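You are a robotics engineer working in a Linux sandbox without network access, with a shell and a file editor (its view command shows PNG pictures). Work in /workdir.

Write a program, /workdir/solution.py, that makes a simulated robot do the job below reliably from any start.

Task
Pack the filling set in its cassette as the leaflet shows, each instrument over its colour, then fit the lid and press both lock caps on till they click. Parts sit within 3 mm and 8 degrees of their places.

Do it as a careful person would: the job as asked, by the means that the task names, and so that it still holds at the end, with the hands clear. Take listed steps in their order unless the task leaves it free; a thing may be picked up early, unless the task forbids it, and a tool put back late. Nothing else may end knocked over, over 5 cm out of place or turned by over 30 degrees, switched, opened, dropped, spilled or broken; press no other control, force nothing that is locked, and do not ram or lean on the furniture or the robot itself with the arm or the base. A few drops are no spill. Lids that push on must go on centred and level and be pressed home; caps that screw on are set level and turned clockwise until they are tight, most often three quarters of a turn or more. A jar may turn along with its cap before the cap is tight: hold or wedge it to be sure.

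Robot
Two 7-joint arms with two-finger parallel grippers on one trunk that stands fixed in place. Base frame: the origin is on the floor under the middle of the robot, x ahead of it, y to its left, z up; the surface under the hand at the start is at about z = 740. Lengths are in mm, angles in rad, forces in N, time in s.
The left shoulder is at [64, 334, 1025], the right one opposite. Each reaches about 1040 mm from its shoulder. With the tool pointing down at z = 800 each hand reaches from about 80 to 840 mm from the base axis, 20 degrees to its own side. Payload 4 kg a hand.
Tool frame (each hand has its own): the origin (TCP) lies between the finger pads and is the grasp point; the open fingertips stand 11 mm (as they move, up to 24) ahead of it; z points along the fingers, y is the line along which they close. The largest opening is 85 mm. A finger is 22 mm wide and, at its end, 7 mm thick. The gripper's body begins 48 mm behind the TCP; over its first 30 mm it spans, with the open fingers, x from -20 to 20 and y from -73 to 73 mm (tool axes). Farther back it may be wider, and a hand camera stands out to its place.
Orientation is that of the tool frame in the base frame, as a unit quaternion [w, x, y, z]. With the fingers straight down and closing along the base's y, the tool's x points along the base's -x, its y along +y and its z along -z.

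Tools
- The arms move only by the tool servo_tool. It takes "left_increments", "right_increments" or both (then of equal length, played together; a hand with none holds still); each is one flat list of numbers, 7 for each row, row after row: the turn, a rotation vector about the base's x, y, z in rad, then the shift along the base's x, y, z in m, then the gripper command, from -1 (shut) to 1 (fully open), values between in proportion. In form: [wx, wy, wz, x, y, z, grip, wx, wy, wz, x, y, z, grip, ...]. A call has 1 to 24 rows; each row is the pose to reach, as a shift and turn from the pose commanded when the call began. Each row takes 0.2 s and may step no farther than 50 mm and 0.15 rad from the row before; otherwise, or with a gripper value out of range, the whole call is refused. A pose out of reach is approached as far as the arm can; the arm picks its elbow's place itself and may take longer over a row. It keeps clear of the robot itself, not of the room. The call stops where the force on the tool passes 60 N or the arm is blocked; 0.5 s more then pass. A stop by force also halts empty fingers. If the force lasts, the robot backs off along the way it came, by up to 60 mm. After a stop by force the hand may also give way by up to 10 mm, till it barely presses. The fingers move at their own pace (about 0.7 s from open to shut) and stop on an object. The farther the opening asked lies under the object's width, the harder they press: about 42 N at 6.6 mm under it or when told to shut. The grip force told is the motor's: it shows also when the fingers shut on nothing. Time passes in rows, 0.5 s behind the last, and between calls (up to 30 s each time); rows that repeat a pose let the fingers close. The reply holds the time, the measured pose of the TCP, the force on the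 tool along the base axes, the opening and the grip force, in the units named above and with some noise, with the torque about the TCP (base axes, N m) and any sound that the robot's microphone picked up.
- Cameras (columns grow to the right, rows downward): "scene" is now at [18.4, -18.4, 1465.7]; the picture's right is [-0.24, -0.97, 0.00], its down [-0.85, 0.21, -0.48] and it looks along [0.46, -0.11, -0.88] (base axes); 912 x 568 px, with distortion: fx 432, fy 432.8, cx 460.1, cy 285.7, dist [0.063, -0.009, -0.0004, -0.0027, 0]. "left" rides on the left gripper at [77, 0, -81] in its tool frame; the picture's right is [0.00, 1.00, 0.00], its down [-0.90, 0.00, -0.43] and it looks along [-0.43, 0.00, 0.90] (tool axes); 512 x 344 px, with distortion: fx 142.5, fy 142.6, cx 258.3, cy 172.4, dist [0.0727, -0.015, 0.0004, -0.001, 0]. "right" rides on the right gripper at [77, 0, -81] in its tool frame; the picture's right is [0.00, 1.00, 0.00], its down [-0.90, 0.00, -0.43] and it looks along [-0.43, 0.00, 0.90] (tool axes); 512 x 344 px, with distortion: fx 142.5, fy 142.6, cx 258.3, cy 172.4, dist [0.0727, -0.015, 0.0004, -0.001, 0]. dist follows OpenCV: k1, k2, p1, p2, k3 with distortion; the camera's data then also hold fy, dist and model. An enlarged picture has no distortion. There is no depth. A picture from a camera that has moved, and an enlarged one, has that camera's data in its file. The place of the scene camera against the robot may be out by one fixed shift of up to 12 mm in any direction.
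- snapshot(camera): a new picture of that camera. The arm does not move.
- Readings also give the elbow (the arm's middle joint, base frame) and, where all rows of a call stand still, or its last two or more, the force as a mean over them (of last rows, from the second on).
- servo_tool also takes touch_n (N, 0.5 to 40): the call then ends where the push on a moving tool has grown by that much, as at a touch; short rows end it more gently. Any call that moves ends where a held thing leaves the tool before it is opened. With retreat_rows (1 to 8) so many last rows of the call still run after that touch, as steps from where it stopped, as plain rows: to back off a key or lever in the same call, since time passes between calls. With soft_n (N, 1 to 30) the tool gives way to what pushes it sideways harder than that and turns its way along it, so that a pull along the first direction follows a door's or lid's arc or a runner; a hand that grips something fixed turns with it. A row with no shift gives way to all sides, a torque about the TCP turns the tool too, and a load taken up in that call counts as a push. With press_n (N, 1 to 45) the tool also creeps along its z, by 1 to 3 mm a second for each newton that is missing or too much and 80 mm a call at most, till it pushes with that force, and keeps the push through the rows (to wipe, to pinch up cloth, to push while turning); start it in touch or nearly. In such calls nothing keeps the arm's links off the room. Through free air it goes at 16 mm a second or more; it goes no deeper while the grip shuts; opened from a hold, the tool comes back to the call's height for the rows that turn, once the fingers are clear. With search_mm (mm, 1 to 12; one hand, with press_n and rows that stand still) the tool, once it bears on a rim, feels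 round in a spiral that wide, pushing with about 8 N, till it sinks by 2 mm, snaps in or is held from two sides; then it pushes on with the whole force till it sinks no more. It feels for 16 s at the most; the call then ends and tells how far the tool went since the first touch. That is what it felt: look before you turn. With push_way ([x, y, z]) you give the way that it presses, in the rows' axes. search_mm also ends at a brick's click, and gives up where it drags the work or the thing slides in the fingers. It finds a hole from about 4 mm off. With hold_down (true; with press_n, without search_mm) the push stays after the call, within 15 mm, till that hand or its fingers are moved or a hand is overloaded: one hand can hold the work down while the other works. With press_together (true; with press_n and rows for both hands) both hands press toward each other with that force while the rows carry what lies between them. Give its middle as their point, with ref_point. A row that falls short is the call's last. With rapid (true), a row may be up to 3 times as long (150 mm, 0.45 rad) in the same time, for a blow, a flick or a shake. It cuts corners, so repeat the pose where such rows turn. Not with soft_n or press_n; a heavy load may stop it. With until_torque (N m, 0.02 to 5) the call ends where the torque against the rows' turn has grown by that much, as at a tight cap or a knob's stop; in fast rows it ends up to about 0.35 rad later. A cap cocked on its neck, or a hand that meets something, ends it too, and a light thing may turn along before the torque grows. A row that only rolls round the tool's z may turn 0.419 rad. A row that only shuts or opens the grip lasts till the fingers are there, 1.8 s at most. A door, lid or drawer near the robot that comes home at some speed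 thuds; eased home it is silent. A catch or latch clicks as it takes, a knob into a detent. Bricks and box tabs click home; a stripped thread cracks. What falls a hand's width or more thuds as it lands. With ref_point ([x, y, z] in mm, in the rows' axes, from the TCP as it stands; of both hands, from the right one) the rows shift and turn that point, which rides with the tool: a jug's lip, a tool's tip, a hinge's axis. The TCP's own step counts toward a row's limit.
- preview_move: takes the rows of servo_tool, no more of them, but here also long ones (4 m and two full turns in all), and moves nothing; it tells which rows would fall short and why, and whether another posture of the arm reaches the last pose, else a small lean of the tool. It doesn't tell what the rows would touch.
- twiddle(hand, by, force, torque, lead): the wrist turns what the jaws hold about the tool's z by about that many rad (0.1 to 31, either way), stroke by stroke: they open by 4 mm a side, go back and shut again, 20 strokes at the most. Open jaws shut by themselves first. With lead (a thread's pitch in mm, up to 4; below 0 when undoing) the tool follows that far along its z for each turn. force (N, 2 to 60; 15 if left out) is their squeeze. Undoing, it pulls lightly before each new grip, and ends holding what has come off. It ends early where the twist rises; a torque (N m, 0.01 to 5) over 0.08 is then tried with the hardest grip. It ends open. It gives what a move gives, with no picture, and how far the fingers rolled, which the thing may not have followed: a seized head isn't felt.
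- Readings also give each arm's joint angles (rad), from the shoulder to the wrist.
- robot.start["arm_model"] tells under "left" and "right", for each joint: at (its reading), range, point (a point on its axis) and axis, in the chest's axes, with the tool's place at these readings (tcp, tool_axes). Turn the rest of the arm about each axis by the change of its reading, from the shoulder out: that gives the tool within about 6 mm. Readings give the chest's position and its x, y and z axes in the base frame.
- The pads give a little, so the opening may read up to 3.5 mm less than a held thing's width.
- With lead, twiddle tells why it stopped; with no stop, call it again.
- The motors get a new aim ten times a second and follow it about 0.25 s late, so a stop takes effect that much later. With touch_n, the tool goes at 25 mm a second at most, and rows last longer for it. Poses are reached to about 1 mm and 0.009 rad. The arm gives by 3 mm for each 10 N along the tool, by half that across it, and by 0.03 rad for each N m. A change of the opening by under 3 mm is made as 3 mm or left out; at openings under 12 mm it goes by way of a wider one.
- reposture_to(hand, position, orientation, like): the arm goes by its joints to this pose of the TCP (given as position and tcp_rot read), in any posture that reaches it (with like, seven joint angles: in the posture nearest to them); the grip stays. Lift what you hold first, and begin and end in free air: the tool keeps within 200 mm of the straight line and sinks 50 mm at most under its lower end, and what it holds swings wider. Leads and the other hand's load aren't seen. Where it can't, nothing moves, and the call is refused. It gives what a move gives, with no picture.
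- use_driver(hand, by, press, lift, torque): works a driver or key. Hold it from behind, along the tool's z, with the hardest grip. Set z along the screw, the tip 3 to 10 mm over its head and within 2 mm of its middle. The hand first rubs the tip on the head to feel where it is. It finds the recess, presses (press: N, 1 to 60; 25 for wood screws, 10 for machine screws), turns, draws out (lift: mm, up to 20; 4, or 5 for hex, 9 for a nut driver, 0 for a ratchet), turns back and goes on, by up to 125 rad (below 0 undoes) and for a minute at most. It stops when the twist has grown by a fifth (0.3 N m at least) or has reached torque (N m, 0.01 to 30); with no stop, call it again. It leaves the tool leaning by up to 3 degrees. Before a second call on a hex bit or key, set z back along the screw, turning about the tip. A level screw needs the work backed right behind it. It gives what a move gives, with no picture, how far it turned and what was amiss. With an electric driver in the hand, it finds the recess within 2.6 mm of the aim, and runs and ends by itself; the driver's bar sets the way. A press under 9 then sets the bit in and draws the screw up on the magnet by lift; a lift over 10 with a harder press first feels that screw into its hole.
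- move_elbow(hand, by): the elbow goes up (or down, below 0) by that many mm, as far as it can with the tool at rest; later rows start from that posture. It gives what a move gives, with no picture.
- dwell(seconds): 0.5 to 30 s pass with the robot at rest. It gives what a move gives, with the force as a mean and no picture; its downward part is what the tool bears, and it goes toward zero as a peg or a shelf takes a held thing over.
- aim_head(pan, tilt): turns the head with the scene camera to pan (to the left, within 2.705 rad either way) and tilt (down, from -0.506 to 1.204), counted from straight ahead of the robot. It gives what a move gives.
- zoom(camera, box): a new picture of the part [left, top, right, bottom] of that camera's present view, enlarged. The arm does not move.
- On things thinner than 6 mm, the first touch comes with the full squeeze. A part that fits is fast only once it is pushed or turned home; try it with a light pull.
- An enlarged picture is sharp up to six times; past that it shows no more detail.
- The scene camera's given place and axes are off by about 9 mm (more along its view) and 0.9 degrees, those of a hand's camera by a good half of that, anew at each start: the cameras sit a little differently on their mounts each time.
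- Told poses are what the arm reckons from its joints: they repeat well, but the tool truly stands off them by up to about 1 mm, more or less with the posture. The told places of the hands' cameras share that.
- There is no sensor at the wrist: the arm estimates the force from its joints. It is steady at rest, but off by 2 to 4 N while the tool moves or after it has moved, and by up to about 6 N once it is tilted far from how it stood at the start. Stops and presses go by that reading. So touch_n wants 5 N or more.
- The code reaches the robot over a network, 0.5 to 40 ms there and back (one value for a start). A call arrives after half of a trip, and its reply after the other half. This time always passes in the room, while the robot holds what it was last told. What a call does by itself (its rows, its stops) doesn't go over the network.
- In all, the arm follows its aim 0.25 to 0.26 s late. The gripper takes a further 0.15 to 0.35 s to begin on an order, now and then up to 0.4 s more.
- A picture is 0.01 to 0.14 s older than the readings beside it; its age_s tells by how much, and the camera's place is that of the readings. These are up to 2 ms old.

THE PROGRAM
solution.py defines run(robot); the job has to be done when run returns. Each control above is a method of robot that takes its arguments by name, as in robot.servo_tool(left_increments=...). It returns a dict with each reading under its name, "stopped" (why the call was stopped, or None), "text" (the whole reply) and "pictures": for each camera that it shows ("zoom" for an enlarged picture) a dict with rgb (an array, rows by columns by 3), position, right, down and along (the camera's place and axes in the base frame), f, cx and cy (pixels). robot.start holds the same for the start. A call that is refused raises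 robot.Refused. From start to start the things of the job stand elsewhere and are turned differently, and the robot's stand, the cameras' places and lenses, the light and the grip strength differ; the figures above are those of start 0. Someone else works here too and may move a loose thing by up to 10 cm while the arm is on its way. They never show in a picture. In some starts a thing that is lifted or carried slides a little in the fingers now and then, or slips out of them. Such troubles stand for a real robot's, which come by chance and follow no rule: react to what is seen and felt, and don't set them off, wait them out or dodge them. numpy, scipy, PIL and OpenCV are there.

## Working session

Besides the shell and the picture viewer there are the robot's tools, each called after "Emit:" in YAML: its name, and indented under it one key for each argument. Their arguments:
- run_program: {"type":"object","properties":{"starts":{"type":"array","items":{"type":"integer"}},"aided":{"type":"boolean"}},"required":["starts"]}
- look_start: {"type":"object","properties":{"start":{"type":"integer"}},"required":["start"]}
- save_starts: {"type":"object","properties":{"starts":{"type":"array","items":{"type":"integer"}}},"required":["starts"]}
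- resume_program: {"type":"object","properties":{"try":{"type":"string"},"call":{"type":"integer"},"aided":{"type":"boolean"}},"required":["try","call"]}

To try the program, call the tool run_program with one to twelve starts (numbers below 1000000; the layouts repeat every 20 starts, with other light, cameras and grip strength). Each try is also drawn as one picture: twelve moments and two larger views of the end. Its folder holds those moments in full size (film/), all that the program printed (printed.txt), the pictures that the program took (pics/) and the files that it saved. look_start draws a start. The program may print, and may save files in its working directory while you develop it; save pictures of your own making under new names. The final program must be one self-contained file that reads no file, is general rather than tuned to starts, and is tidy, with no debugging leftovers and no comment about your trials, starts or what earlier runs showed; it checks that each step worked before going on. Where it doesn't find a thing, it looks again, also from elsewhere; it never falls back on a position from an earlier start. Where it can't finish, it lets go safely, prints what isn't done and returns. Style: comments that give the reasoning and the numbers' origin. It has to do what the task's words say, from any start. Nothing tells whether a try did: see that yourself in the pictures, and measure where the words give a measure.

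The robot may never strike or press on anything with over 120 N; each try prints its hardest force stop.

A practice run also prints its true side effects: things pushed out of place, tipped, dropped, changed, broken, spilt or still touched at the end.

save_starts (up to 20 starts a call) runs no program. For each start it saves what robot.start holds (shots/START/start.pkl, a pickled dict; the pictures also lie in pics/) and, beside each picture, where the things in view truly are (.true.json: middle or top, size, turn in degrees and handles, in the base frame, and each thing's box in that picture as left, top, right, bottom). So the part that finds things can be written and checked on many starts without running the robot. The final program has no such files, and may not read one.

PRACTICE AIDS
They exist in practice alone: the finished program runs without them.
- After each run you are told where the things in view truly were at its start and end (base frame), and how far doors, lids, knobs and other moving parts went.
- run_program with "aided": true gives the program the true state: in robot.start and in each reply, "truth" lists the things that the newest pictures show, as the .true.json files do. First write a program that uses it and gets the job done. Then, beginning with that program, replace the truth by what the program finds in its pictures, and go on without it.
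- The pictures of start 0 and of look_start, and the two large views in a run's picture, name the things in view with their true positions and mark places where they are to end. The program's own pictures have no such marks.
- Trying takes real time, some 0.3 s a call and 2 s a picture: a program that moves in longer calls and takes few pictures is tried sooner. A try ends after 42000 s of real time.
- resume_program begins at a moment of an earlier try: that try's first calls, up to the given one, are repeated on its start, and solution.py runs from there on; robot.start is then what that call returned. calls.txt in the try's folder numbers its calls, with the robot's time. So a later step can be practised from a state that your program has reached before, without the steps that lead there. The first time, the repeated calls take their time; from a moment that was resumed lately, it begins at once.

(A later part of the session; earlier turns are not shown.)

View /workdir/pics/all0.png

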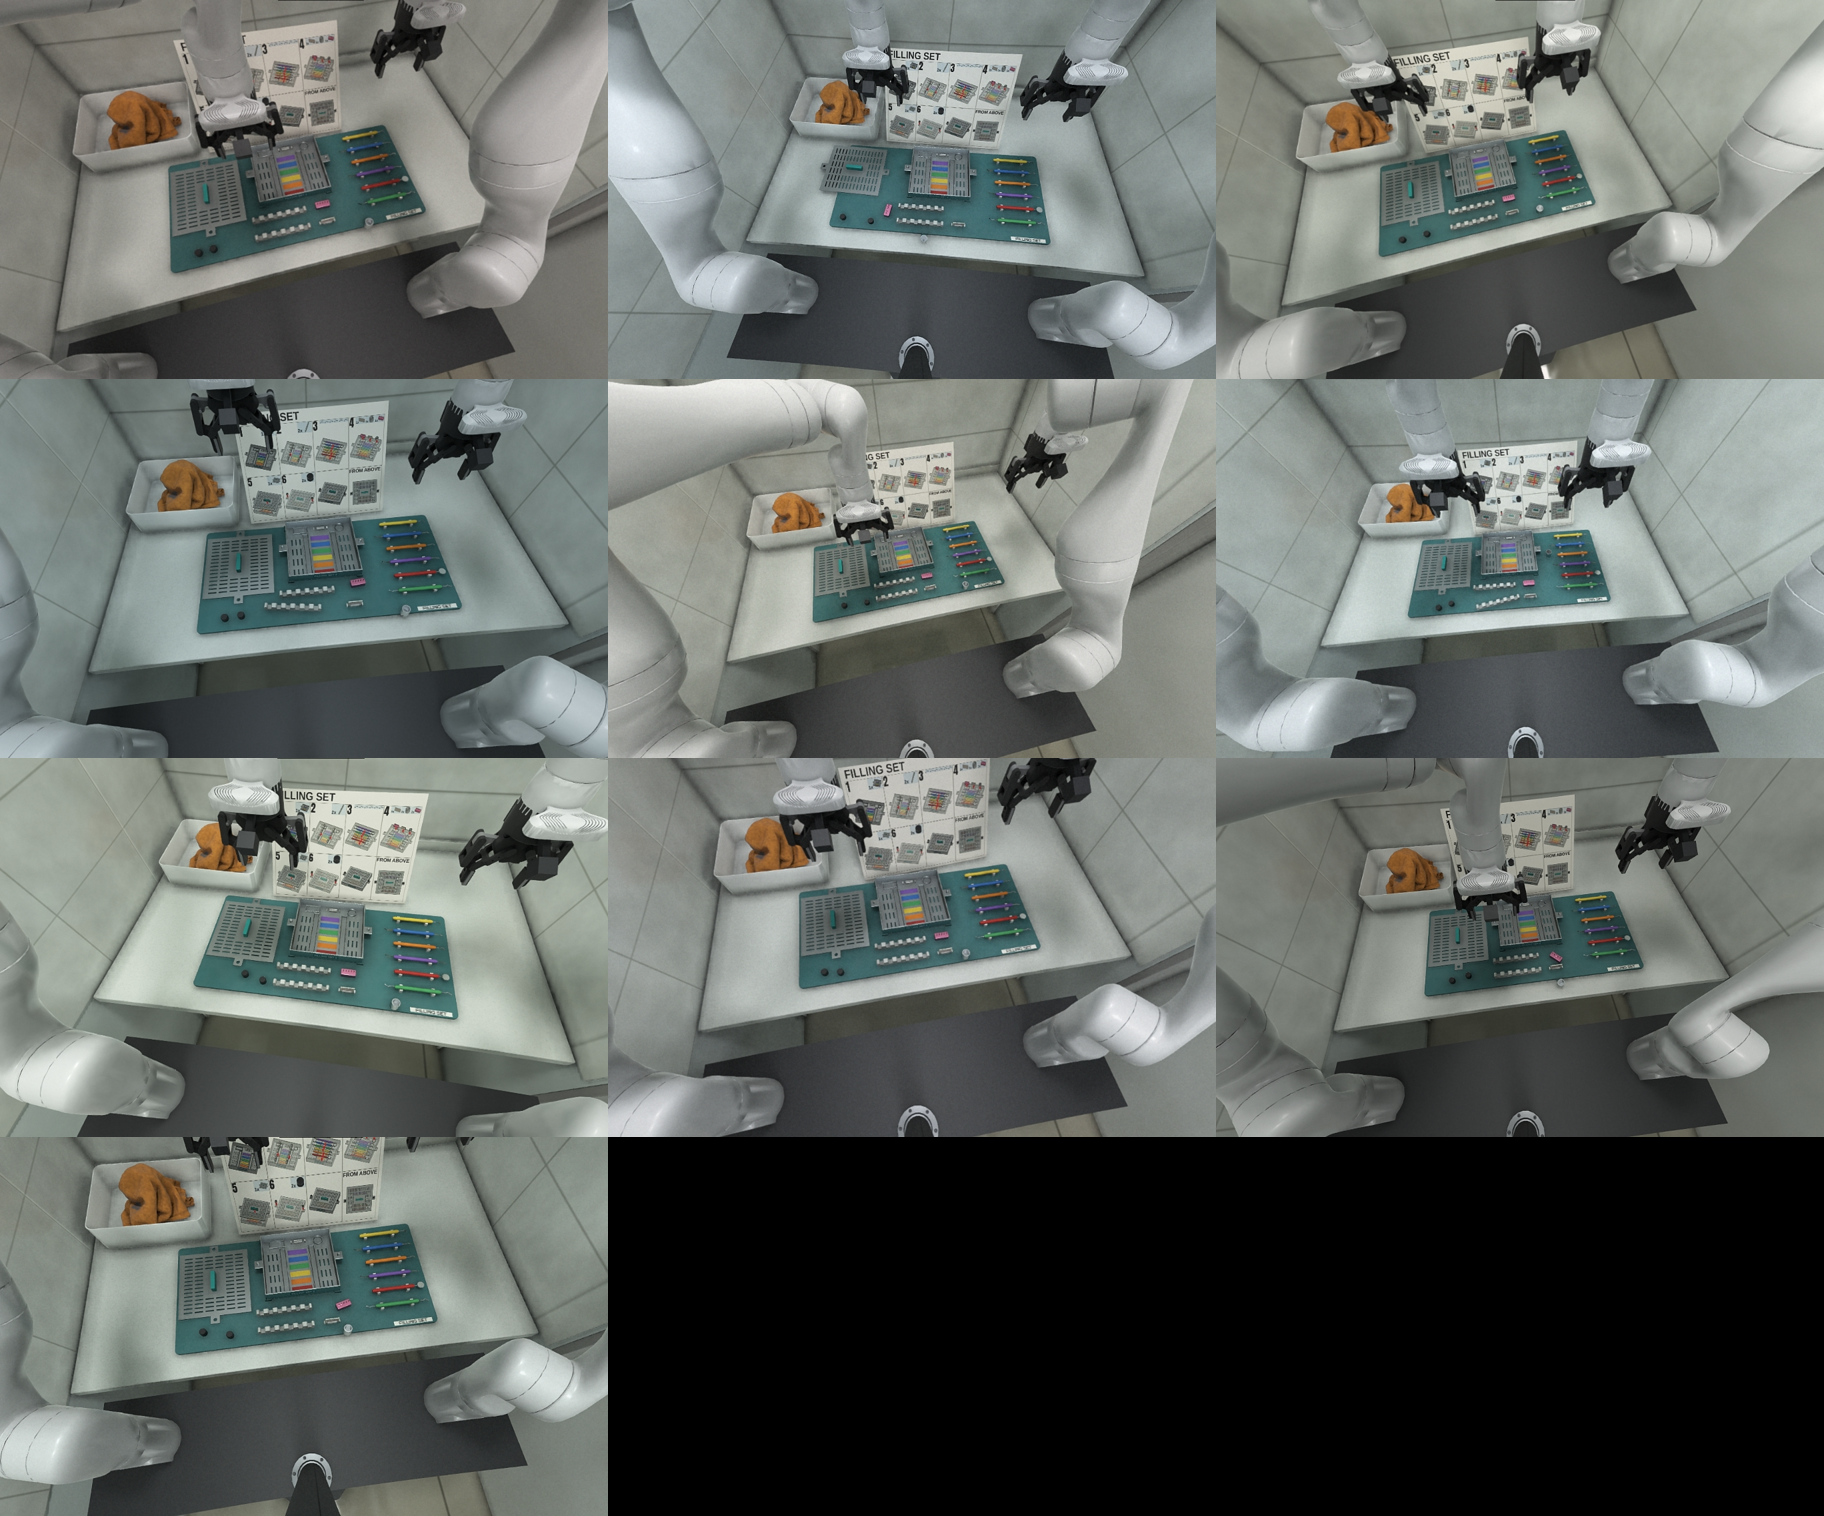

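View /workdir/pics/all1.png

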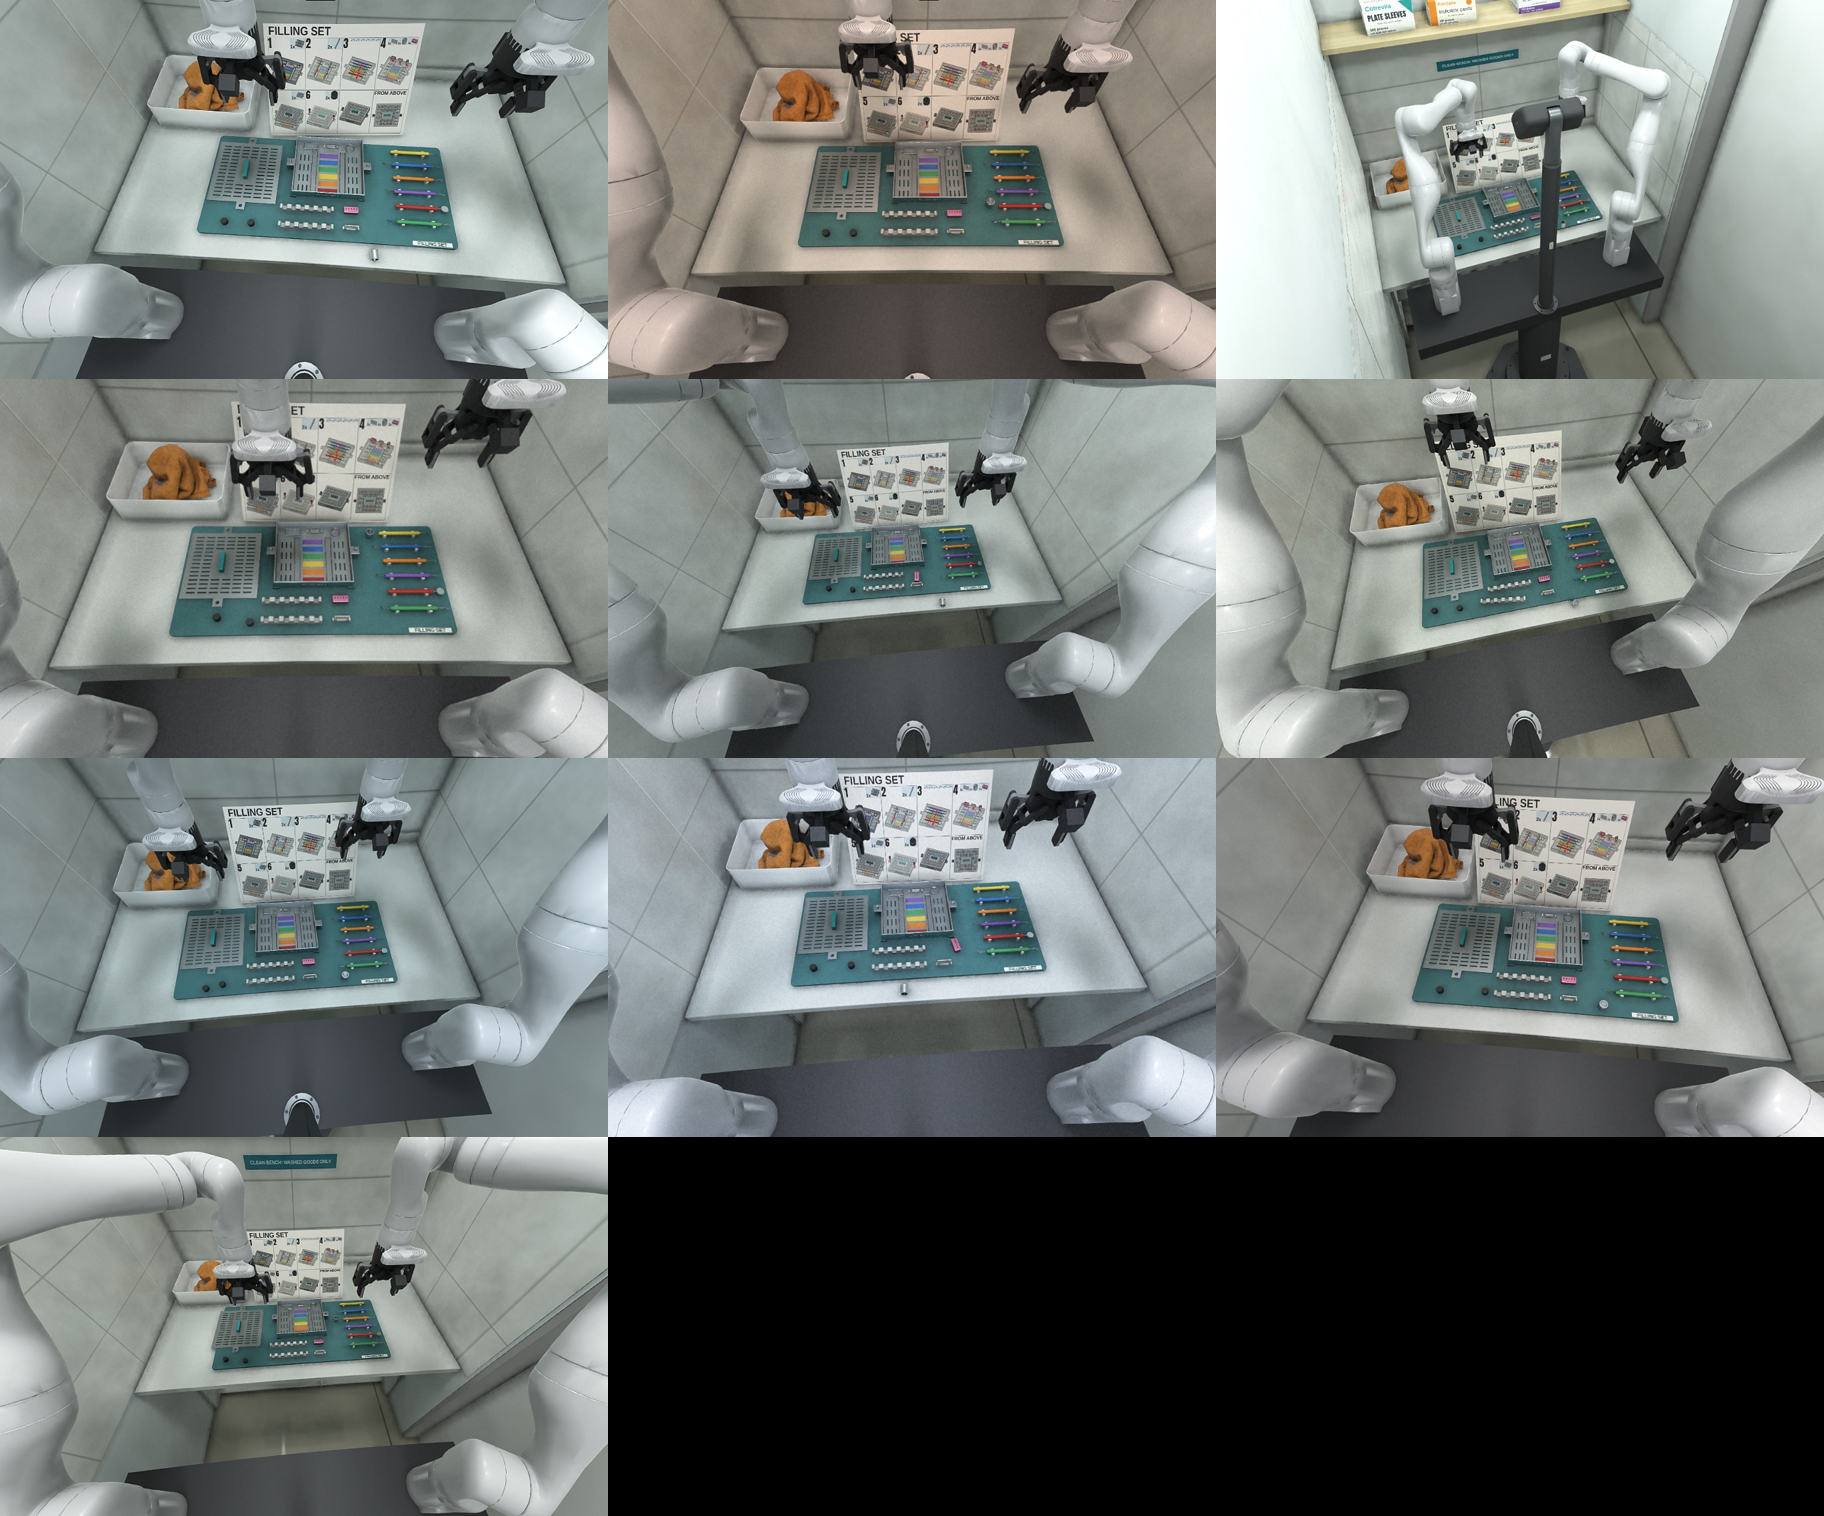

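```bash
cd /workdir; cat > t_true.py <<'E'
import json,pickle
import numpy as np
for s in range(20):
    L=[];seen=set()
    for c in ['scene','left','right']:
        for t in json.load(open(f'shots/{s}/pics/000_{c}.true.json'))['things']:
            k=(t['name'],tuple(t['centre']))
            if k in seen: continue
            seen.add(k); L.append(t)
    d=pickle.load(open(f'shots/{s}/start.pkl','rb'))
    c=[t for t in L if 'cassette' in t['name']][0]
    o=np.array(c['centre'])*[1,1,0]
    P=d['pictures']
    print('---',s,'cass',c['centre'],c['yaw'],'scene',P['scene']['position'],P['scene']['f'],P['scene']['rgb'].shape[:2],'hand',P['left']['f'],P['right']['f'],P['left']['rgb'].shape[:2], P['left'].get('model'))
    out=[]
    for t in sorted(L,key=lambda t:t['name']):
        n=t['name'].split()[-1]
        if n in('cassette','board'): continue
        if 'handled' in t['name']:
            if abs(t['yaw']+90)<1: continue
        r=(np.array(t['centre'])-o).astype(int)
        out.append(f"{n}({r[0]},{r[1]},{r[2]}|{t['yaw']:.0f}{' tilt %s'%t['tilt'] if t['tilt'] else ''})")
    print('    ',' '.join(out))
E
python3 t_true.py; python3 -c "
import pickle,numpy as np
from scipy.spatial.transform import Rotation as R
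for s in range(20):
    d=pickle.load(open(f'shots/{s}/start.pkl','rb'))
    o=[]
    for h in ['left','right']:
        q=d[h+'_tcp_rot']; M=R.from_quat(q[1:]+q[:1]).as_matrix(); p=d['pictures'][h]
        o.append((np.round(M.T@(p['position']-d[h+'_position']),1).tolist(),np.round(M.T@p['along'],3).tolist(), q, d[h+'_width']))
    print(s,o[0],d['arm_model']['left']['point'][1])
"
```

```text
--- 0 cass [474.0, -85.0, 771.0] -90.0 scene [  18.4  -18.4 1465.7] 432.0 (568, 912) hand 142.5 142.5 (344, 512) radial
     card(-183,-65,762|-90) cap(-186,270,757|-90) cap(-185,234,757|113) rack(-136,55,759|0) rack(-186,55,759|0) lid(-25,238,760|0) holder(-133,-65,762|-90) pot(-217,-168,762|-164)
--- 1 cass [474.0, -35.0, 771.0] -90.0 scene [  20.2    7.9 1465.7] 364.5 (568, 912) hand 142.5 142.5 (344, 512) radial
     card(-183,-65,762|-90) leaflet(228,-4,873|-91) cap(-187,299,757|-105) cap(-193,209,757|37) rack(-136,55,759|0) rack(-186,55,759|0) lid(-4,299,760|-92) holder(-154,160,762|171) pot(-231,39,756|150 tilt 31)
--- 2 cass [474.0, 15.0, 771.0] -90.0 scene [  14.6  -18.5 1462.8] 356.3 (568, 912) hand 142.5 142.5 (344, 512) radial
     card(-183,-65,762|-90) leaflet(221,-24,873|-90) cap(-186,270,757|-90) cap(-186,200,757|-90) rack(-136,55,759|0) rack(-186,55,759|0) lid(-25,238,760|0) holder(-133,-65,762|-90) pot(-197,-152,762|-27)
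--- 3 cass [524.0, -85.0, 771.0] -90.0 scene [  24.5   -7.6 1469.6] 441.9 (568, 912) hand 142.5 142.5 (344, 512) radial
     card(-183,-65,762|-90) cap(-186,270,757|-90) cap(-184,229,757|26) rack(-136,55,759|0) rack(-176,96,759|-8) lid(-25,238,760|0) holder(-122,-84,762|95) pot(-216,-187,762|30)
--- 4 cass [574.0, -85.0, 771.0] -90.0 scene [  25.3  -17.8 1472. ] 344.3 (568, 912) hand 142.5 142.5 (344, 512) radial
     card(-183,-65,762|-90) cap(-184,235,757|-42) cap(-189,160,757|-170) rack(-136,55,759|0) rack(-186,55,759|0) lid(-25,238,760|0) holder(-133,-65,762|-90) pot(-203,-188,762|43)
--- 5 cass [524.0, 15.0, 771.0] -90.0 scene [  24.4   -6.1 1469.4] 328.1 (568, 912) hand 142.5 142.5 (344, 512) radial
     card(-183,-65,762|-90) cap(-197,240,757|-105) cap(-186,200,757|-90) rack(-136,55,759|0) rack(-195,44,759|10) lid(-25,238,760|0) holder(-133,-65,762|-90) pot(-14,-152,762|-27)
--- 6 cass [524.0, 15.0, 771.0] -90.0 scene [  24.6   10.3 1469.9] 431.9 (568, 912) hand 142.5 142.5 (344, 512) radial
     card(-183,-65,762|-90) cap(-171,208,757|4) cap(-184,157,757|-148) rack(-136,55,759|0) rack(-186,55,759|0) lid(-25,238,760|0) holder(-133,-65,762|-90) pot(-206,-185,762|2)
--- 7 cass [524.0, -85.0, 771.0] -90.0 scene [  15.7  -12.4 1462.5] 414.9 (568, 912) hand 142.5 142.5 (344, 512) radial
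     card(-183,-65,762|-90) cap(-186,270,757|-90) cap(-193,228,757|14) rack(-136,55,759|0) rack(-186,55,759|0) lid(-25,238,760|0) holder(-133,-65,762|-90) pot(-204,-118,762|-23)
--- 8 cass [524.0, -85.0, 771.0] -90.0 scene [  23.3  -10.1 1468.8] 371.3 (568, 912) hand 142.5 142.5 (344, 512) radial
     card(-183,-65,762|-90) cap(-183,256,757|101) cap(-173,207,757|-63) rack(-136,55,759|0) rack(-186,55,759|0) lid(-25,238,760|0) holder(-149,-72,762|-135) pot(-231,-68,756|-33 tilt 33)
--- 9 cass [474.0, -35.0, 771.0] -90.0 scene [   8.5   -7.8 1456.9] 431.2 (568, 912) hand 142.5 142.5 (344, 512) radial
     card(-183,-65,762|-90) leaflet(229,-46,873|-90) cap(-170,267,757|13) cap(-186,200,757|-90) rack(-136,55,759|0) rack(-186,55,759|0) lid(-25,238,760|0) holder(-141,-102,762|-75) pot(-214,-100,762|161)
--- 10 cass [474.0, -35.0, 771.0] -90.0 scene [  20.6    4.6 1465.9] 421.3 (568, 912) hand 142.5 142.5 (344, 512) radial
     card(-183,-65,762|-90) cap(-186,270,757|-90) cap(-186,200,757|-90) rack(-136,55,759|0) rack(-186,55,759|0) lid(-25,238,760|0) holder(-133,-65,762|-90) pot(-248,-125,751|-91 tilt 91)
--- 11 cass [474.0, -35.0, 771.0] -90.0 scene [ 2.1700e+01 -9.0000e-01  1.4667e+03] 422.4 (568, 912) hand 142.5 142.5 (344, 512) radial
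     card(-183,-65,762|-90) leaflet(218,-8,873|-89) cap(-186,270,757|-90) cap(-186,200,757|-90) rack(-136,55,759|0) rack(-186,55,759|0) lid(-25,238,760|0) holder(-133,-65,762|-90) pot(-104,-163,762|0)
--- 12 cass [474.0, -35.0, 771.0] -90.0 scene [-1001.1   386.4  2273.8] 748.7 (568, 912) hand 142.5 142.5 (344, 512) radial
     card(-183,-65,762|-90) leaflet(223,2,873|-91) cap(-186,270,757|-90) cap(-175,179,757|-95) rack(-136,55,759|0) rack(-186,55,759|0) lid(-25,238,760|0) holder(-133,-65,762|-90) pot(-209,-160,762|45)
--- 13 cass [474.0, -35.0, 771.0] -90.0 scene [ 2.1500e+01 -2.0000e-01  1.4665e+03] 465.3 (568, 912) hand 142.5 142.5 (344, 512) radial
     card(-183,-65,762|-90) cap(-190,154,757|93) cap(-177,233,757|-50) rack(-136,55,759|0) rack(-186,55,759|0) lid(-25,238,760|0) holder(-133,-65,762|-90) pot(65,-159,762|156)
--- 14 cass [574.0, 15.0, 771.0] -90.0 scene [  26.4   -8.3 1471.5] 332.5 (568, 912) hand 142.5 142.5 (344, 512) radial
     card(-183,-65,762|-90) cap(-169,253,757|89) cap(-182,168,757|47) rack(-136,55,759|0) rack(-186,55,759|0) lid(-25,238,760|0) holder(-149,-68,762|-5) pot(-257,-150,751|82 tilt 91)
--- 15 cass [474.0, -85.0, 771.0] -90.0 scene [  20.2  -15.4 1466.8] 339.8 (568, 912) hand 142.5 142.5 (344, 512) radial
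     card(-183,-65,762|-90) leaflet(226,7,873|-92) cap(-172,300,757|93) cap(-179,223,757|23) rack(-136,55,759|0) rack(-182,84,759|173) lid(-25,238,760|0) holder(-133,-65,762|-90) pot(-231,-144,756|119 tilt 32)
--- 16 cass [474.0, 15.0, 771.0] -90.0 scene [  20.3   -6.2 1465.7] 372.1 (568, 912) hand 142.5 142.5 (344, 512) radial
     card(-183,-65,762|-90) leaflet(226,-51,873|-89) cap(-195,247,757|93) cap(-186,200,757|-90) rack(-136,55,759|0) rack(-186,55,759|0) lid(-25,238,760|0) holder(-133,-65,762|-90) pot(-191,-173,762|-77)
--- 17 cass [574.0, -35.0, 771.0] -90.0 scene [  25.3   -5.4 1470.1] 440.1 (568, 912) hand 142.5 142.5 (344, 512) radial
     card(-183,-65,762|-90) cap(-173,283,757|-26) cap(-172,184,757|36) rack(-136,55,759|0) rack(-186,55,759|0) lid(-25,238,760|0) holder(-130,-104,762|11) pot(-249,45,751|87 tilt 90)
--- 18 cass [474.0, -35.0, 771.0] -90.0 scene [  23.3    6.6 1468.4] 421.3 (568, 912) hand 142.5 142.5 (344, 512) radial
     card(-183,-65,762|-90) cap(-186,270,757|-90) cap(-181,153,757|-75) rack(-136,55,759|0) rack(-186,55,759|0) lid(-25,238,760|0) holder(-133,-65,762|-90) pot(-196,-150,762|-110)
--- 19 cass [674.0, -35.0, 771.0] -90.0 scene [  34.5   -6.9 1480.2] 329.3 (568, 912) hand 142.5 142.5 (344, 512) radial
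     card(-183,-65,762|-90) cap(-184,292,757|-130) cap(-195,219,757|-136) rack(-136,55,759|0) rack(-186,55,759|0) lid(-28,261,760|179) holder(-133,-65,762|-90) pot(-21,-154,762|66)
0 ([77.0, 0.4, -81.5], [-0.431, -0.001, 0.902], [0.001, 0.001, 1.0, 0.0], 85.2) [63.6, 334.0, 0.0]
1 ([76.4, -0.3, -81.3], [-0.43, 0.001, 0.903], [-0.001, 0.001, 1.0, 0.0], 85.2) [60.5, 335.3, 0.0]
2 ([76.8, 0.7, -81.5], [-0.429, -0.0, 0.903], [0.002, -0.002, 1.0, 0.0], 85.1) [60.0, 335.4, 0.0]
3 ([77.1, 0.3, -81.1], [-0.431, 0.0, 0.902], [0.0, 0.0, 1.0, 0.0], 85.3) [61.8, 335.1, 0.0]
4 ([76.8, -0.3, -81.5], [-0.431, -0.001, 0.902], [0.0, -0.001, 1.0, 0.0], 85.1) [63.2, 334.3, 0.0]
5 ([77.0, -0.8, -81.1], [-0.43, 0.003, 0.903], [0.0, 0.0, 1.0, 0.0], 85.2) [60.6, 335.3, 0.0]
6 ([77.0, -0.5, -81.3], [-0.43, 0.001, 0.903], [0.0, 0.0, 1.0, 0.0], 85.1) [60.6, 335.3, 0.0]
7 ([77.6, 0.3, -81.0], [-0.43, 0.0, 0.903], [0.0, -0.001, 1.0, 0.0], 85.2) [62.0, 335.0, 0.0]
8 ([76.6, -0.7, -81.2], [-0.429, 0.002, 0.903], [0.0, 0.0, 1.0, -0.001], 85.2) [64.1, 333.4, 0.0]
9 ([76.3, -0.5, -81.3], [-0.43, 0.001, 0.903], [0.0, 0.0, 1.0, 0.0], 85.1) [61.4, 335.2, 0.0]
10 ([77.0, 0.4, -81.1], [-0.43, 0.001, 0.903], [-0.001, 0.0, 1.0, 0.0], 85.3) [59.5, 335.4, 0.0]
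11 ([77.1, 0.4, -81.1], [-0.432, -0.0, 0.902], [0.0, 0.0, 1.0, 0.001], 85.3) [61.3, 335.2, 0.0]
12 ([76.5, -0.4, -81.3], [-0.431, -0.0, 0.902], [0.0, -0.001, 1.0, 0.0], 85.1) [60.5, 335.3, 0.0]
13 ([76.7, 0.9, -81.5], [-0.43, 0.001, 0.903], [0.001, -0.001, 1.0, -0.001], 85.2) [62.1, 334.9, 0.0]
14 ([76.7, -0.6, -81.4], [-0.43, 0.001, 0.903], [0.001, 0.0, 1.0, 0.0], 85.1) [59.2, 335.3, 0.0]
15 ([77.7, -0.4, -81.0], [-0.431, 0.001, 0.902], [-0.001, 0.0, 1.0, 0.0], 85.2) [62.2, 334.9, 0.0]
16 ([77.3, 0.4, -81.2], [-0.429, -0.002, 0.903], [0.001, 0.0, 1.0, 0.0], 85.2) [58.9, 335.2, 0.0]
17 ([77.7, 0.2, -81.2], [-0.43, 0.001, 0.903], [0.0, 0.0, 1.0, 0.0], 85.1) [60.1, 335.4, 0.0]
18 ([76.4, -0.5, -81.5], [-0.431, 0.002, 0.903], [0.001, -0.001, 1.0, 0.0], 85.2) [61.3, 335.2, 0.0]
19 ([76.2, -0.0, -81.4], [-0.43, 0.001, 0.903], [0.001, -0.001, 1.0, 0.0], 85.2) [60.5, 335.3, 0.0]
```

```bash
cd /workdir; mkdir -p dev; cat > dev/base.py <<'E'
import numpy as np, cv2, pickle, time
from scipy.spatial.transform import Rotation as Rot

DOWN = np.array([[-1.,0,0],[0,1,0],[0,0,-1]])
def rz(a): return Rot.from_euler('z',a,degrees=True).as_matrix()
def ry(a): return Rot.from_euler('y',a,degrees=True).as_matrix()
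def rx(a): return Rot.from_euler('x',a,degrees=True).as_matrix()
def qm(q): return Rot.from_quat([q[1],q[2],q[3],q[0]]).as_matrix()
class Bot:
    def __init__(s,robot):
        s.r=robot; s.last=robot.start
        s.p={h:np.array(robot.start[h+'_position'],float) for h in('left','right')}
        s.R={h:qm(robot.start[h+'_tcp_rot']) for h in('left','right')}
        s.g={h:robot.start[h+'_width']/42.5-1 for h in('left','right')}
        s.g={h:float(np.clip(v,-1,1)) for h,v in s.g.items()}
        s.n=0
    def move(s,h,p=None,R=None,w=None,step=40,hold=1,quiet=False,**kw):
        p=s.p[h] if p is None else np.array(p,float); R=s.R[h] if R is None else R
        g=s.g[h] if w is None else float(np.clip(w/42.5-1,-1,1))
        d=p-s.p[h]; rv=Rot.from_matrix(R@s.R[h].T).as_rotvec()
        n=max(1,int(np.ceil(max(np.linalg.norm(d)/step,np.linalg.norm(rv)/0.14))))
        fr=[(i+1)/n for i in range(n)]+[1.0]*hold
        f0=0
        while fr:
            ch,fr=fr[:24],fr[24:]
            rows=[]
            for f in ch: rows+=list(rv*(f-f0))+list(d*(f-f0)/1000)+[g]
            f0=ch[-1]
            o=s.r.servo_tool(**{h+'_increments':[float(x) for x in rows]},**kw)
            s.last=o
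            if o['stopped']: break
        s.g[h]=g
        if o['stopped'] or kw.get('press_n'):
            s.p[h]=np.array(o[h+'_position'],float); s.R[h]=qm(o[h+'_tcp_rot'])
        else:
            s.p[h]=p; s.R[h]=R
        if not quiet: print(h,'->',np.round(p,1),'got',o[h+'_position'],o[h+'_tcp_rot'],'F',o[h+'_wrist_force'],'w',o[h+'_width'],o[h+'_grip_force'],o['stopped'],'t',o['clock'])
        return o
    def save(s,name,pic):
        pickle.dump(pic,open(name+'.pkl','wb'))
        cv2.imwrite(name+'.png',pic['rgb'][...,::-1])
    def zoom(s,cam,box,name=None):
        o=s.r.zoom(camera=cam,box=[int(round(b)) for b in box]); pic=o['pictures']['zoom']
        if name: s.save(name,pic)
        return pic
    def snap(s,cam,name=None):
        o=s.r.snapshot(camera=cam); pic=o['pictures'][cam]
        if name: s.save(name,pic)
        return pic
def project(pic,P):
    P=np.asarray(P,float)-pic['position']
    x=P@pic['right']/(P@pic['along']); y=P@pic['down']/(P@pic['along'])
    if pic.get('dist') is not None:
        k1,k2,p1,p2,k3=pic['dist']; r2=x*x+y*y; c=1+k1*r2+k2*r2*r2+k3*r2**3
        x,y=x*c+2*p1*x*y+p2*(r2+2*x*x),y*c+p1*(r2+2*y*y)+2*p2*x*y
    return np.stack([pic['f']*x+pic['cx'],pic.get('fy',pic['f'])*y+pic['cy']],-1)
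E
cat dev/base.py > solution.py; cat >> solution.py <<'E'
def run(robot):
    b=Bot(robot)
    print(robot.start.get('truth'))
    o=b.move('left',[400,380,1050])
    print(o['text'], o.keys(), o.get('pictures',{}).keys())
    b.move('right',[400,-420,1050])
    o=robot.aim_head(pan=0.0,tilt=0.85)
    print(o['text'], o.get('pictures',{}).keys())
    pic=b.snap('scene','s0')
    c=project(pic,[[690,190,1000],[690,-230,1000],[620,190,745],[620,-230,745]])
    print(c)
    l,t=c.min(0)-10; r,bt=c.max(0)+10
    z=b.zoom('scene',[l,t,r,bt],'leaf')
    print({k:(v if k!='rgb' else v.shape) for k,v in z.items()})
    w=(r-l)/2;h=(bt-t)/2
    for i in range(2):
        for j in range(2):
            z=b.zoom('scene',[l+i*w,t+j*h,l+(i+1)*w,t+(j+1)*h],f'leaf{i}{j}')
    print({k:(v if k!='rgb' else v.shape) for k,v in z.items()})
    for n,P,hw in [('cass',[474,-35,771],75),('parts',[310,-50,760],75),('ins',[430,-280,763],90),('lid',[420,200,760],90)]:
        u=project(pic,P)
        z=b.zoom('scene',[u[0]-hw,u[1]-hw*.8,u[0]+hw,u[1]+hw*.8],n)
        print({k:(v if k!='rgb' else v.shape) for k,v in z.items()})
E
```

```text
(no output)
```

Emit:
run_program:
  starts: [11]
  aided: true

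```text
start 11: the program ran to its end; ended at 7 s after 13 calls; force stops 0; side effects: none; picture: runs/002_start11/film.png
truly, at the start (base frame, mm): small bur holder middle [341.0, -100.0, 762.0], turned -90.0 degrees; small steel pot middle [370.0, -198.0, 762.0], turned 0.0 degrees; indicator card middle [291.0, -100.0, 762.0], turned -90.0 degrees; notched rack middle [338.0, 20.0, 759.0], turned 0.0 degrees; notched rack middle [288.0, 20.0, 759.0], turned 0.0 degrees; red handled mirror middle [361.0, -291.0, 763.0], turned -90.0 degrees; orange handled probe middle [451.0, -290.0, 763.0], turned -90.0 degrees; yellow handled probe middle [540.0, -289.0, 763.0], turned -90.0 degrees; green handled excavator middle [316.0, -277.0, 763.0], turned -90.0 degrees; blue handled plugger middle [496.0, -277.0, 763.0], turned -90.0 degrees; purple handled burnisher middle [406.0, -277.0, 763.0], turned -90.0 degrees; slotted steel lid middle [449.0, 203.0, 760.0], turned 0.0 degrees; lock cap middle [288.0, 235.0, 757.0], turned -90.0 degrees; lock cap middle [288.0, 165.0, 757.0], turned -90.0 degrees; leaflet middle [692.0, -43.0, 873.0], turned -89.0 degrees; filling set cassette middle [474.0, -35.0, 771.0], turned -90.0 degrees
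truly, at the end (base frame, mm): small bur holder middle [341.0, -100.0, 762.0], turned -90.0 degrees; small steel pot middle [370.0, -198.0, 762.0], turned 0.0 degrees; indicator card middle [291.0, -100.0, 762.0], turned -90.0 degrees; notched rack middle [338.0, 20.0, 759.0], turned 0.0 degrees; notched rack middle [288.0, 20.0, 759.0], turned 0.0 degrees; red handled mirror middle [361.0, -291.0, 763.0], turned -90.0 degrees; orange handled probe middle [451.0, -290.0, 763.0], turned -90.0 degrees; yellow handled probe middle [540.0, -289.0, 763.0], turned -90.0 degrees; green handled excavator middle [316.0, -277.0, 763.0], turned -90.0 degrees; blue handled plugger middle [496.0, -277.0, 763.0], turned -90.0 degrees; purple handled burnisher middle [406.0, -277.0, 763.0], turned -90.0 degrees; slotted steel lid middle [449.0, 203.0, 760.0], turned 0.0 degrees; lock cap middle [288.0, 235.0, 757.0], turned -90.0 degrees; lock cap middle [288.0, 165.0, 757.0], turned -90.0 degrees; orange t-shirt middle [725.0, 370.0, 779.0], its own corners (two of the hem, then the upper outer ends) [[644.0, 375.0, 746.0], [720.0, 393.0, 745.0], [741.0, 272.0, 745.0], [664.0, 443.0, 747.0]], the middle of its top edge [817.0, 318.0, 746.0], 17% lying open; linen tub middle [716.0, 360.0, 782.0], turned -90.0 degrees
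t_force: [0.3, -0.4, -1.2]
left_moment: [0.17, 0.01, -0.04]
left_width: 85.3
left_grip_force: 0.1
left_joint angles: [-1.044, 0.225, -1.087, 1.719, 0.206, 1.321, 3.058]
left_elbow: [97.0, 411.2, 1436.0]
right_position: [399.8, -420.3, 1050.1]
right_tcp_rot: [0.0, 0.0, 1.0, 0.0]
right_wrist_force: [1.5, 1.6, -1.1]
right_moment: [-0.04, 0.19, -0.17]
right_width: 85.3
right_grip_force: 0.1
right_joint angles: [-1.283, 0.524, -1.559, 1.696, 0.527, 1.456, 2.803]
right_elbow: [107.1, -529.0, 1393.0]
chest position: [0.0, -0.1, 1024.8]
chest axes: [[1.0, 0.0, 0.0], [0.0, 1.0, 0.0], [0.0, 0.0, 1.0]]
head pan, tilt: [0.0, 0.85] dict_keys([])
[[357.8109486  195.32365358]
 [582.62746285 195.32804114]
 [374.03433763 309.5206815 ]
 [563.37143385 309.3672136 ]]
{'position': array([ 3.8600e+01, -1.0000e-01,  1.4852e+03]), 'right': array([-9.e-04, -1.e+00,  0.e+00]), 'down': array([-7.506e-01,  6.000e-04, -6.607e-01]), 'along': array([ 6.607e-01, -6.000e-04, -7.506e-01]), 'f': 1580.9, 'cx': 416.5, 'cy': 409.0, 'age_s': 0.027, 'rgb': (572, 912, 3)}
{'position': array([ 3.8600e+01, -1.0000e-01,  1.4852e+03]), 'right': array([-9.e-04, -1.e+00,  0.e+00]), 'down': array([-7.506e-01,  6.000e-04, -6.607e-01]), 'along': array([ 6.607e-01, -6.000e-04, -7.506e-01]), 'f': 3143.8, 'cx': -73.9, 'cy': 283.4, 'age_s': 0.04, 'rgb': (572, 912, 3)}
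{'position': array([ 3.8600e+01, -1.0000e-01,  1.4852e+03]), 'right': array([-9.e-04, -1.e+00,  0.e+00]), 'down': array([-7.506e-01,  6.000e-04, -6.607e-01]), 'along': array([ 6.607e-01, -6.000e-04, -7.506e-01]), 'f': 2028.6, 'cx': 369.8, 'cy': -68.7, 'age_s': 0.044, 'rgb': (572, 912, 3)}
{'position': array([ 3.8600e+01, -1.0000e-01,  1.4852e+03]), 'right': array([-9.e-04, -1.e+00,  0.e+00]), 'down': array([-7.506e-01,  6.000e-04, -6.607e-01]), 'along': array([ 6.607e-01, -6.000e-04, -7.506e-01]), 'f': 2065.1, 'cx': 315.1, 'cy': -496.6, 'age_s': 0.037, 'rgb': (572, 912, 3)}
{'position': array([ 3.8600e+01, -1.0000e-01,  1.4852e+03]), 'right': array([-9.e-04, -1.e+00,  0.e+00]), 'down': array([-7.506e-01,  6.000e-04, -6.607e-01]), 'along': array([ 6.607e-01, -6.000e-04, -7.506e-01]), 'f': 1694.1, 'cx': -133.8, 'cy': -100.0, 'age_s': 0.03, 'rgb': (572, 912, 3)}
{'position': array([ 3.8600e+01, -1.0000e-01,  1.4852e+03]), 'right': array([-9.e-04, -1.e+00,  0.e+00]), 'down': array([-7.506e-01,  6.000e-04, -6.607e-01]), 'along': array([ 6.607e-01, -6.000e-04, -7.506e-01]), 'f': 1696.0, 'cx': 878.5, 'cy': -123.9, 'age_s': 0.044, 'rgb': (572, 912, 3)}
```

```bash
cd /workdir; ls runs/002_start11 runs/002_start11/*/; head -c 5000 runs/002_start11/printed.txt; cat runs/002_start11/calls.txt
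```

```text
runs/002_start11:
calls.txt
cass.pkl
cass.png
film
film.png
ins.pkl
ins.png
leaf.pkl
leaf.png
leaf00.pkl
leaf00.png
leaf01.pkl
leaf01.png
leaf10.pkl
leaf10.png
leaf11.pkl
leaf11.png
lid.pkl
lid.png
parts.pkl
parts.png
pics
printed.txt
s0.pkl
s0.png
solution.py

runs/002_start11/film/:
00_0s.png
01_0s.png
02_6s.png
03_6s.png
04_6s.png
05_6s.png
06_6s.png
07_6s.png
08_6s.png
09_6s.png
10_7s.png
11_7s.png

runs/002_start11/pics/:
000_left.json
000_left.png
000_right.json
000_right.png
000_scene.json
000_scene.png
005_scene.json
005_scene.png
006_zoom.json
006_zoom.png
007_zoom.json
007_zoom.png
008_zoom.json
008_zoom.png
009_zoom.json
009_zoom.png
010_zoom.json
010_zoom.png
011_zoom.json
011_zoom.png
012_zoom.json
012_zoom.png
013_zoom.json
013_zoom.png
014_zoom.json
014_zoom.png
[{'name': 'small bur holder', 'centre': [341.0, -100.0, 762.0], 'size': [40.0, 18.0, 25.0], 'yaw': -90.0, 'tilt': 0, 'foot_top_z': [750.0, 775.0]}, {'name': 'small steel pot', 'centre': [370.0, -198.0, 762.0], 'size': [22.0, 22.0, 24.0], 'yaw': 0.0, 'tilt': 0, 'foot_top_z': [750.0, 774.0]}, {'name': 'indicator card', 'centre': [291.0, -100.0, 762.0], 'size': [36.0, 2.0, 24.0], 'yaw': -90.0, 'tilt': 0, 'foot_top_z': [750.0, 774.0]}, {'name': 'notched rack', 'centre': [338.0, 20.0, 759.0], 'size': [12.0, 146.0, 19.0], 'yaw': 0.0, 'tilt': 0, 'foot_top_z': [750.0, 769.0]}, {'name': 'notched rack', 'centre': [288.0, 20.0, 759.0], 'size': [12.0, 146.0, 19.0], 'yaw': 0.0, 'tilt': 0, 'foot_top_z': [750.0, 769.0]}, {'name': 'red handled mirror', 'centre': [361.0, -291.0, 763.0], 'size': [138.0, 19.0, 9.0], 'yaw': -90.0, 'tilt': 0, 'foot_top_z': [758.0, 767.0]}, {'name': 'orange handled probe', 'centre': [451.0, -290.0, 763.0], 'size': [137.0, 9.0, 9.0], 'yaw': -90.0, 'tilt': 0, 'foot_top_z': [758.0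, 767.0]}, {'name': 'yellow handled probe', 'centre': [540.0, -289.0, 763.0], 'size': [135.0, 12.0, 9.0], 'yaw': -90.0, 'tilt': 0, 'foot_top_z': [758.0, 767.0]}, {'name': 'green handled excavator', 'centre': [316.0, -277.0, 763.0], 'size': [162.0, 9.0, 9.0], 'yaw': -90.0, 'tilt': 0, 'foot_top_z': [758.0, 767.0]}, {'name': 'blue handled plugger', 'centre': [496.0, -277.0, 763.0], 'size': [160.0, 9.0, 9.0], 'yaw': -90.0, 'tilt': 0, 'foot_top_z': [758.0, 767.0]}, {'name': 'purple handled burnisher', 'centre': [406.0, -277.0, 763.0], 'size': [157.0, 9.0, 9.0], 'yaw': -90.0, 'tilt': 0, 'foot_top_z': [758.0, 767.0]}, {'name': 'slotted steel lid', 'centre': [449.0, 203.0, 760.0], 'size': [244.0, 190.0, 21.0], 'yaw': 0.0, 'tilt': 0, 'foot_top_z': [750.0, 771.0]}, {'name': 'lock cap', 'centre': [288.0, 235.0, 757.0], 'size': [18.0, 18.0, 15.0], 'yaw': -90.0, 'tilt': 0, 'foot_top_z': [750.0, 765.0]}, {'name': 'lock cap', 'centre': [288.0, 165.0, 757.0], 'size': [18.0, 18.0, 15.0], 'yaw': -90.0, 'tilt': 0, 'foot_top_z': [750.0, 765.0]}, {'name': 'leaflet', 'centre': [692.0, -43.0, 873.0], 'size': [420.0, 193.0, 265.0], 'yaw': -89.0, 'tilt': 0, 'foot_top_z': [740.0, 1005.0]}, {'name': 'filling set cassette', 'centre': [474.0, -35.0, 771.0], 'size': [244.0, 190.0, 42.0], 'yaw': -90.0, 'tilt': 0, 'foot_top_z': [750.0, 792.0]}]
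left -> [ 400.  380. 1050.] got [400.0, 379.8, 1049.9] [0.0, 0.0, 1.0, 0.0] F [0.3, -0.6, -0.8] w 85.3 0.0 None t 3.1
clock: 3.1
left_position: [400.0, 379.8, 1049.9]
left_tcp_rot: [0.0, 0.0, 1.0, 0.0]
left_wrist_force: [0.3, -0.6, -0.8]
left_moment: [0.17, -0.01, -0.08]
left_width: 85.3
left_grip_force: 0.0
left_joint angles: [-1.047, 0.225, -1.089, 1.721, 0.206, 1.321, 3.06]
left_elbow: [97.0, 411.2, 1436.0]
right_position: [470.8, -271.6, 1011.4]
right_tcp_rot: [0.0, 0.0, 1.0, 0.0]
right_wrist_force: [0.2, 0.0, 0.0]
right_moment: [0.09, -0.03, 0.02]
right_width: 85.3
right_grip_force: 0.1
right_joint angles: [-0.646, 0.6, -1.29, 1.606, 0.585, 1.384, 2.431]
right_elbow: [239.9, -478.2, 1376.1]
left joints allow a turn about the tool's z of: [1.047, -6.283]
chest position: [0.0, -0.1, 1024.8]
chest axes: [[1.0, 0.0001, 0.0], [-0.0001, 1.0, 0.0], [0.0, 0.0, 1.0]]
head pan, tilt: [-0.012, 1.063] dict_keys(['stopped', 'text', 'clock', 'left_position', 'left_tcp_rot', 'left_wrist_force', 'left_moment', 'left_width', 'left_grip_force', 'left_joint angles', 'left_elbow', 'right_position', 'right_tcp_rot', 'right_wrist_force', 'right_moment', 'right_width', 'right_grip_force', 'right_joint angles', 'right_elbow', "left joints allow a turn about the tool's z of", 'chest position', 'chest axes', 'head pan, tilt', 'truth', 'pictures']) dict_keys([])
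right -> [ 400. -420. 1050.] got [399.5, -420.4, 1050.1] [0.001, 0.0, 1.0, 0.0] F [1.5, 1.8, -1.1] w 85.3 0.1 None t 4.8
clock: 6.0
left_position: [400.2, 379.4, 1050.0]
left_tcp_rot: [0.0, 0.0, 1.0, 0.0]
left_wrist_force: [0.3, -0.4, -1.2]
left_moment: [0.17, 0.01, -0.04]
left_width: 85.3
left_grip_force: 0.1
left_joint angles: [-1.044, 0.225, -1.087, 1.719, 0.206, 1.321, 3.058]
left_elbow: [97.0, 411.2, 1436.0]
right_position: [399.8, -420.3, 1050.1]
right_tcp_rot: [0.0, 0.0, 1.0, 0.0]
right_wrist_force: [1.5, 1.6, -1.1]
right_moment: [-0.04, 0.19, -0.17]
right_width: 85.3
right_grip_force: 0.1
right_joint angles: [-1.283, 0.524, -1.559, 1.696, 0.527, 1.456, 2.803]
right_elbow: [107.1, -529.0, 1393.0]
chest position: [0.0, -0.1, 1024.8]
chest axes: [[1.0, 0.0, 0.0], [0.0, 1.0, 0.0], [0.0, 0.0, 1.0]]
head pan, tilt: [0.0, 0.85] dict_keys([])
[[357.8109486  195.32365358]
 [582.62746285 195.32804114]
 [374.03433763 309.5206815 ]
 [563.37143385 309.3672136 ]]
{'position': array([ 3.8600e+01, -1.0000e-01,  1.4852e+03]), 'right': array([-9.e-04, -1.e+00,  0.e+00]), 'down': array([-7.506e-01,  6.000e-04, -6.607e-01]), 'along': array([ 6.607e-01, -6.000e-04, -7.506e-01]), 'f': 1580.9, 'cx': 416.5, 'cy': 409.0, 'age_s': 0.027, 'rgb': (572, 912, 3)}
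{'position': array([ 3.8600e+01, -1.1 3.1 s servo_tool
2 4.8 s servo_tool
3 6.0 s aim_head
4 6.0 s snapshot
5 6.0 s zoom
6 6.1 s zoom
7 6.2 s zoom
8 6.3 s zoom
9 6.3 s zoom
10 6.4 s zoom
11 6.5 s zoom
12 6.5 s zoom
13 6.6 s zoom
```

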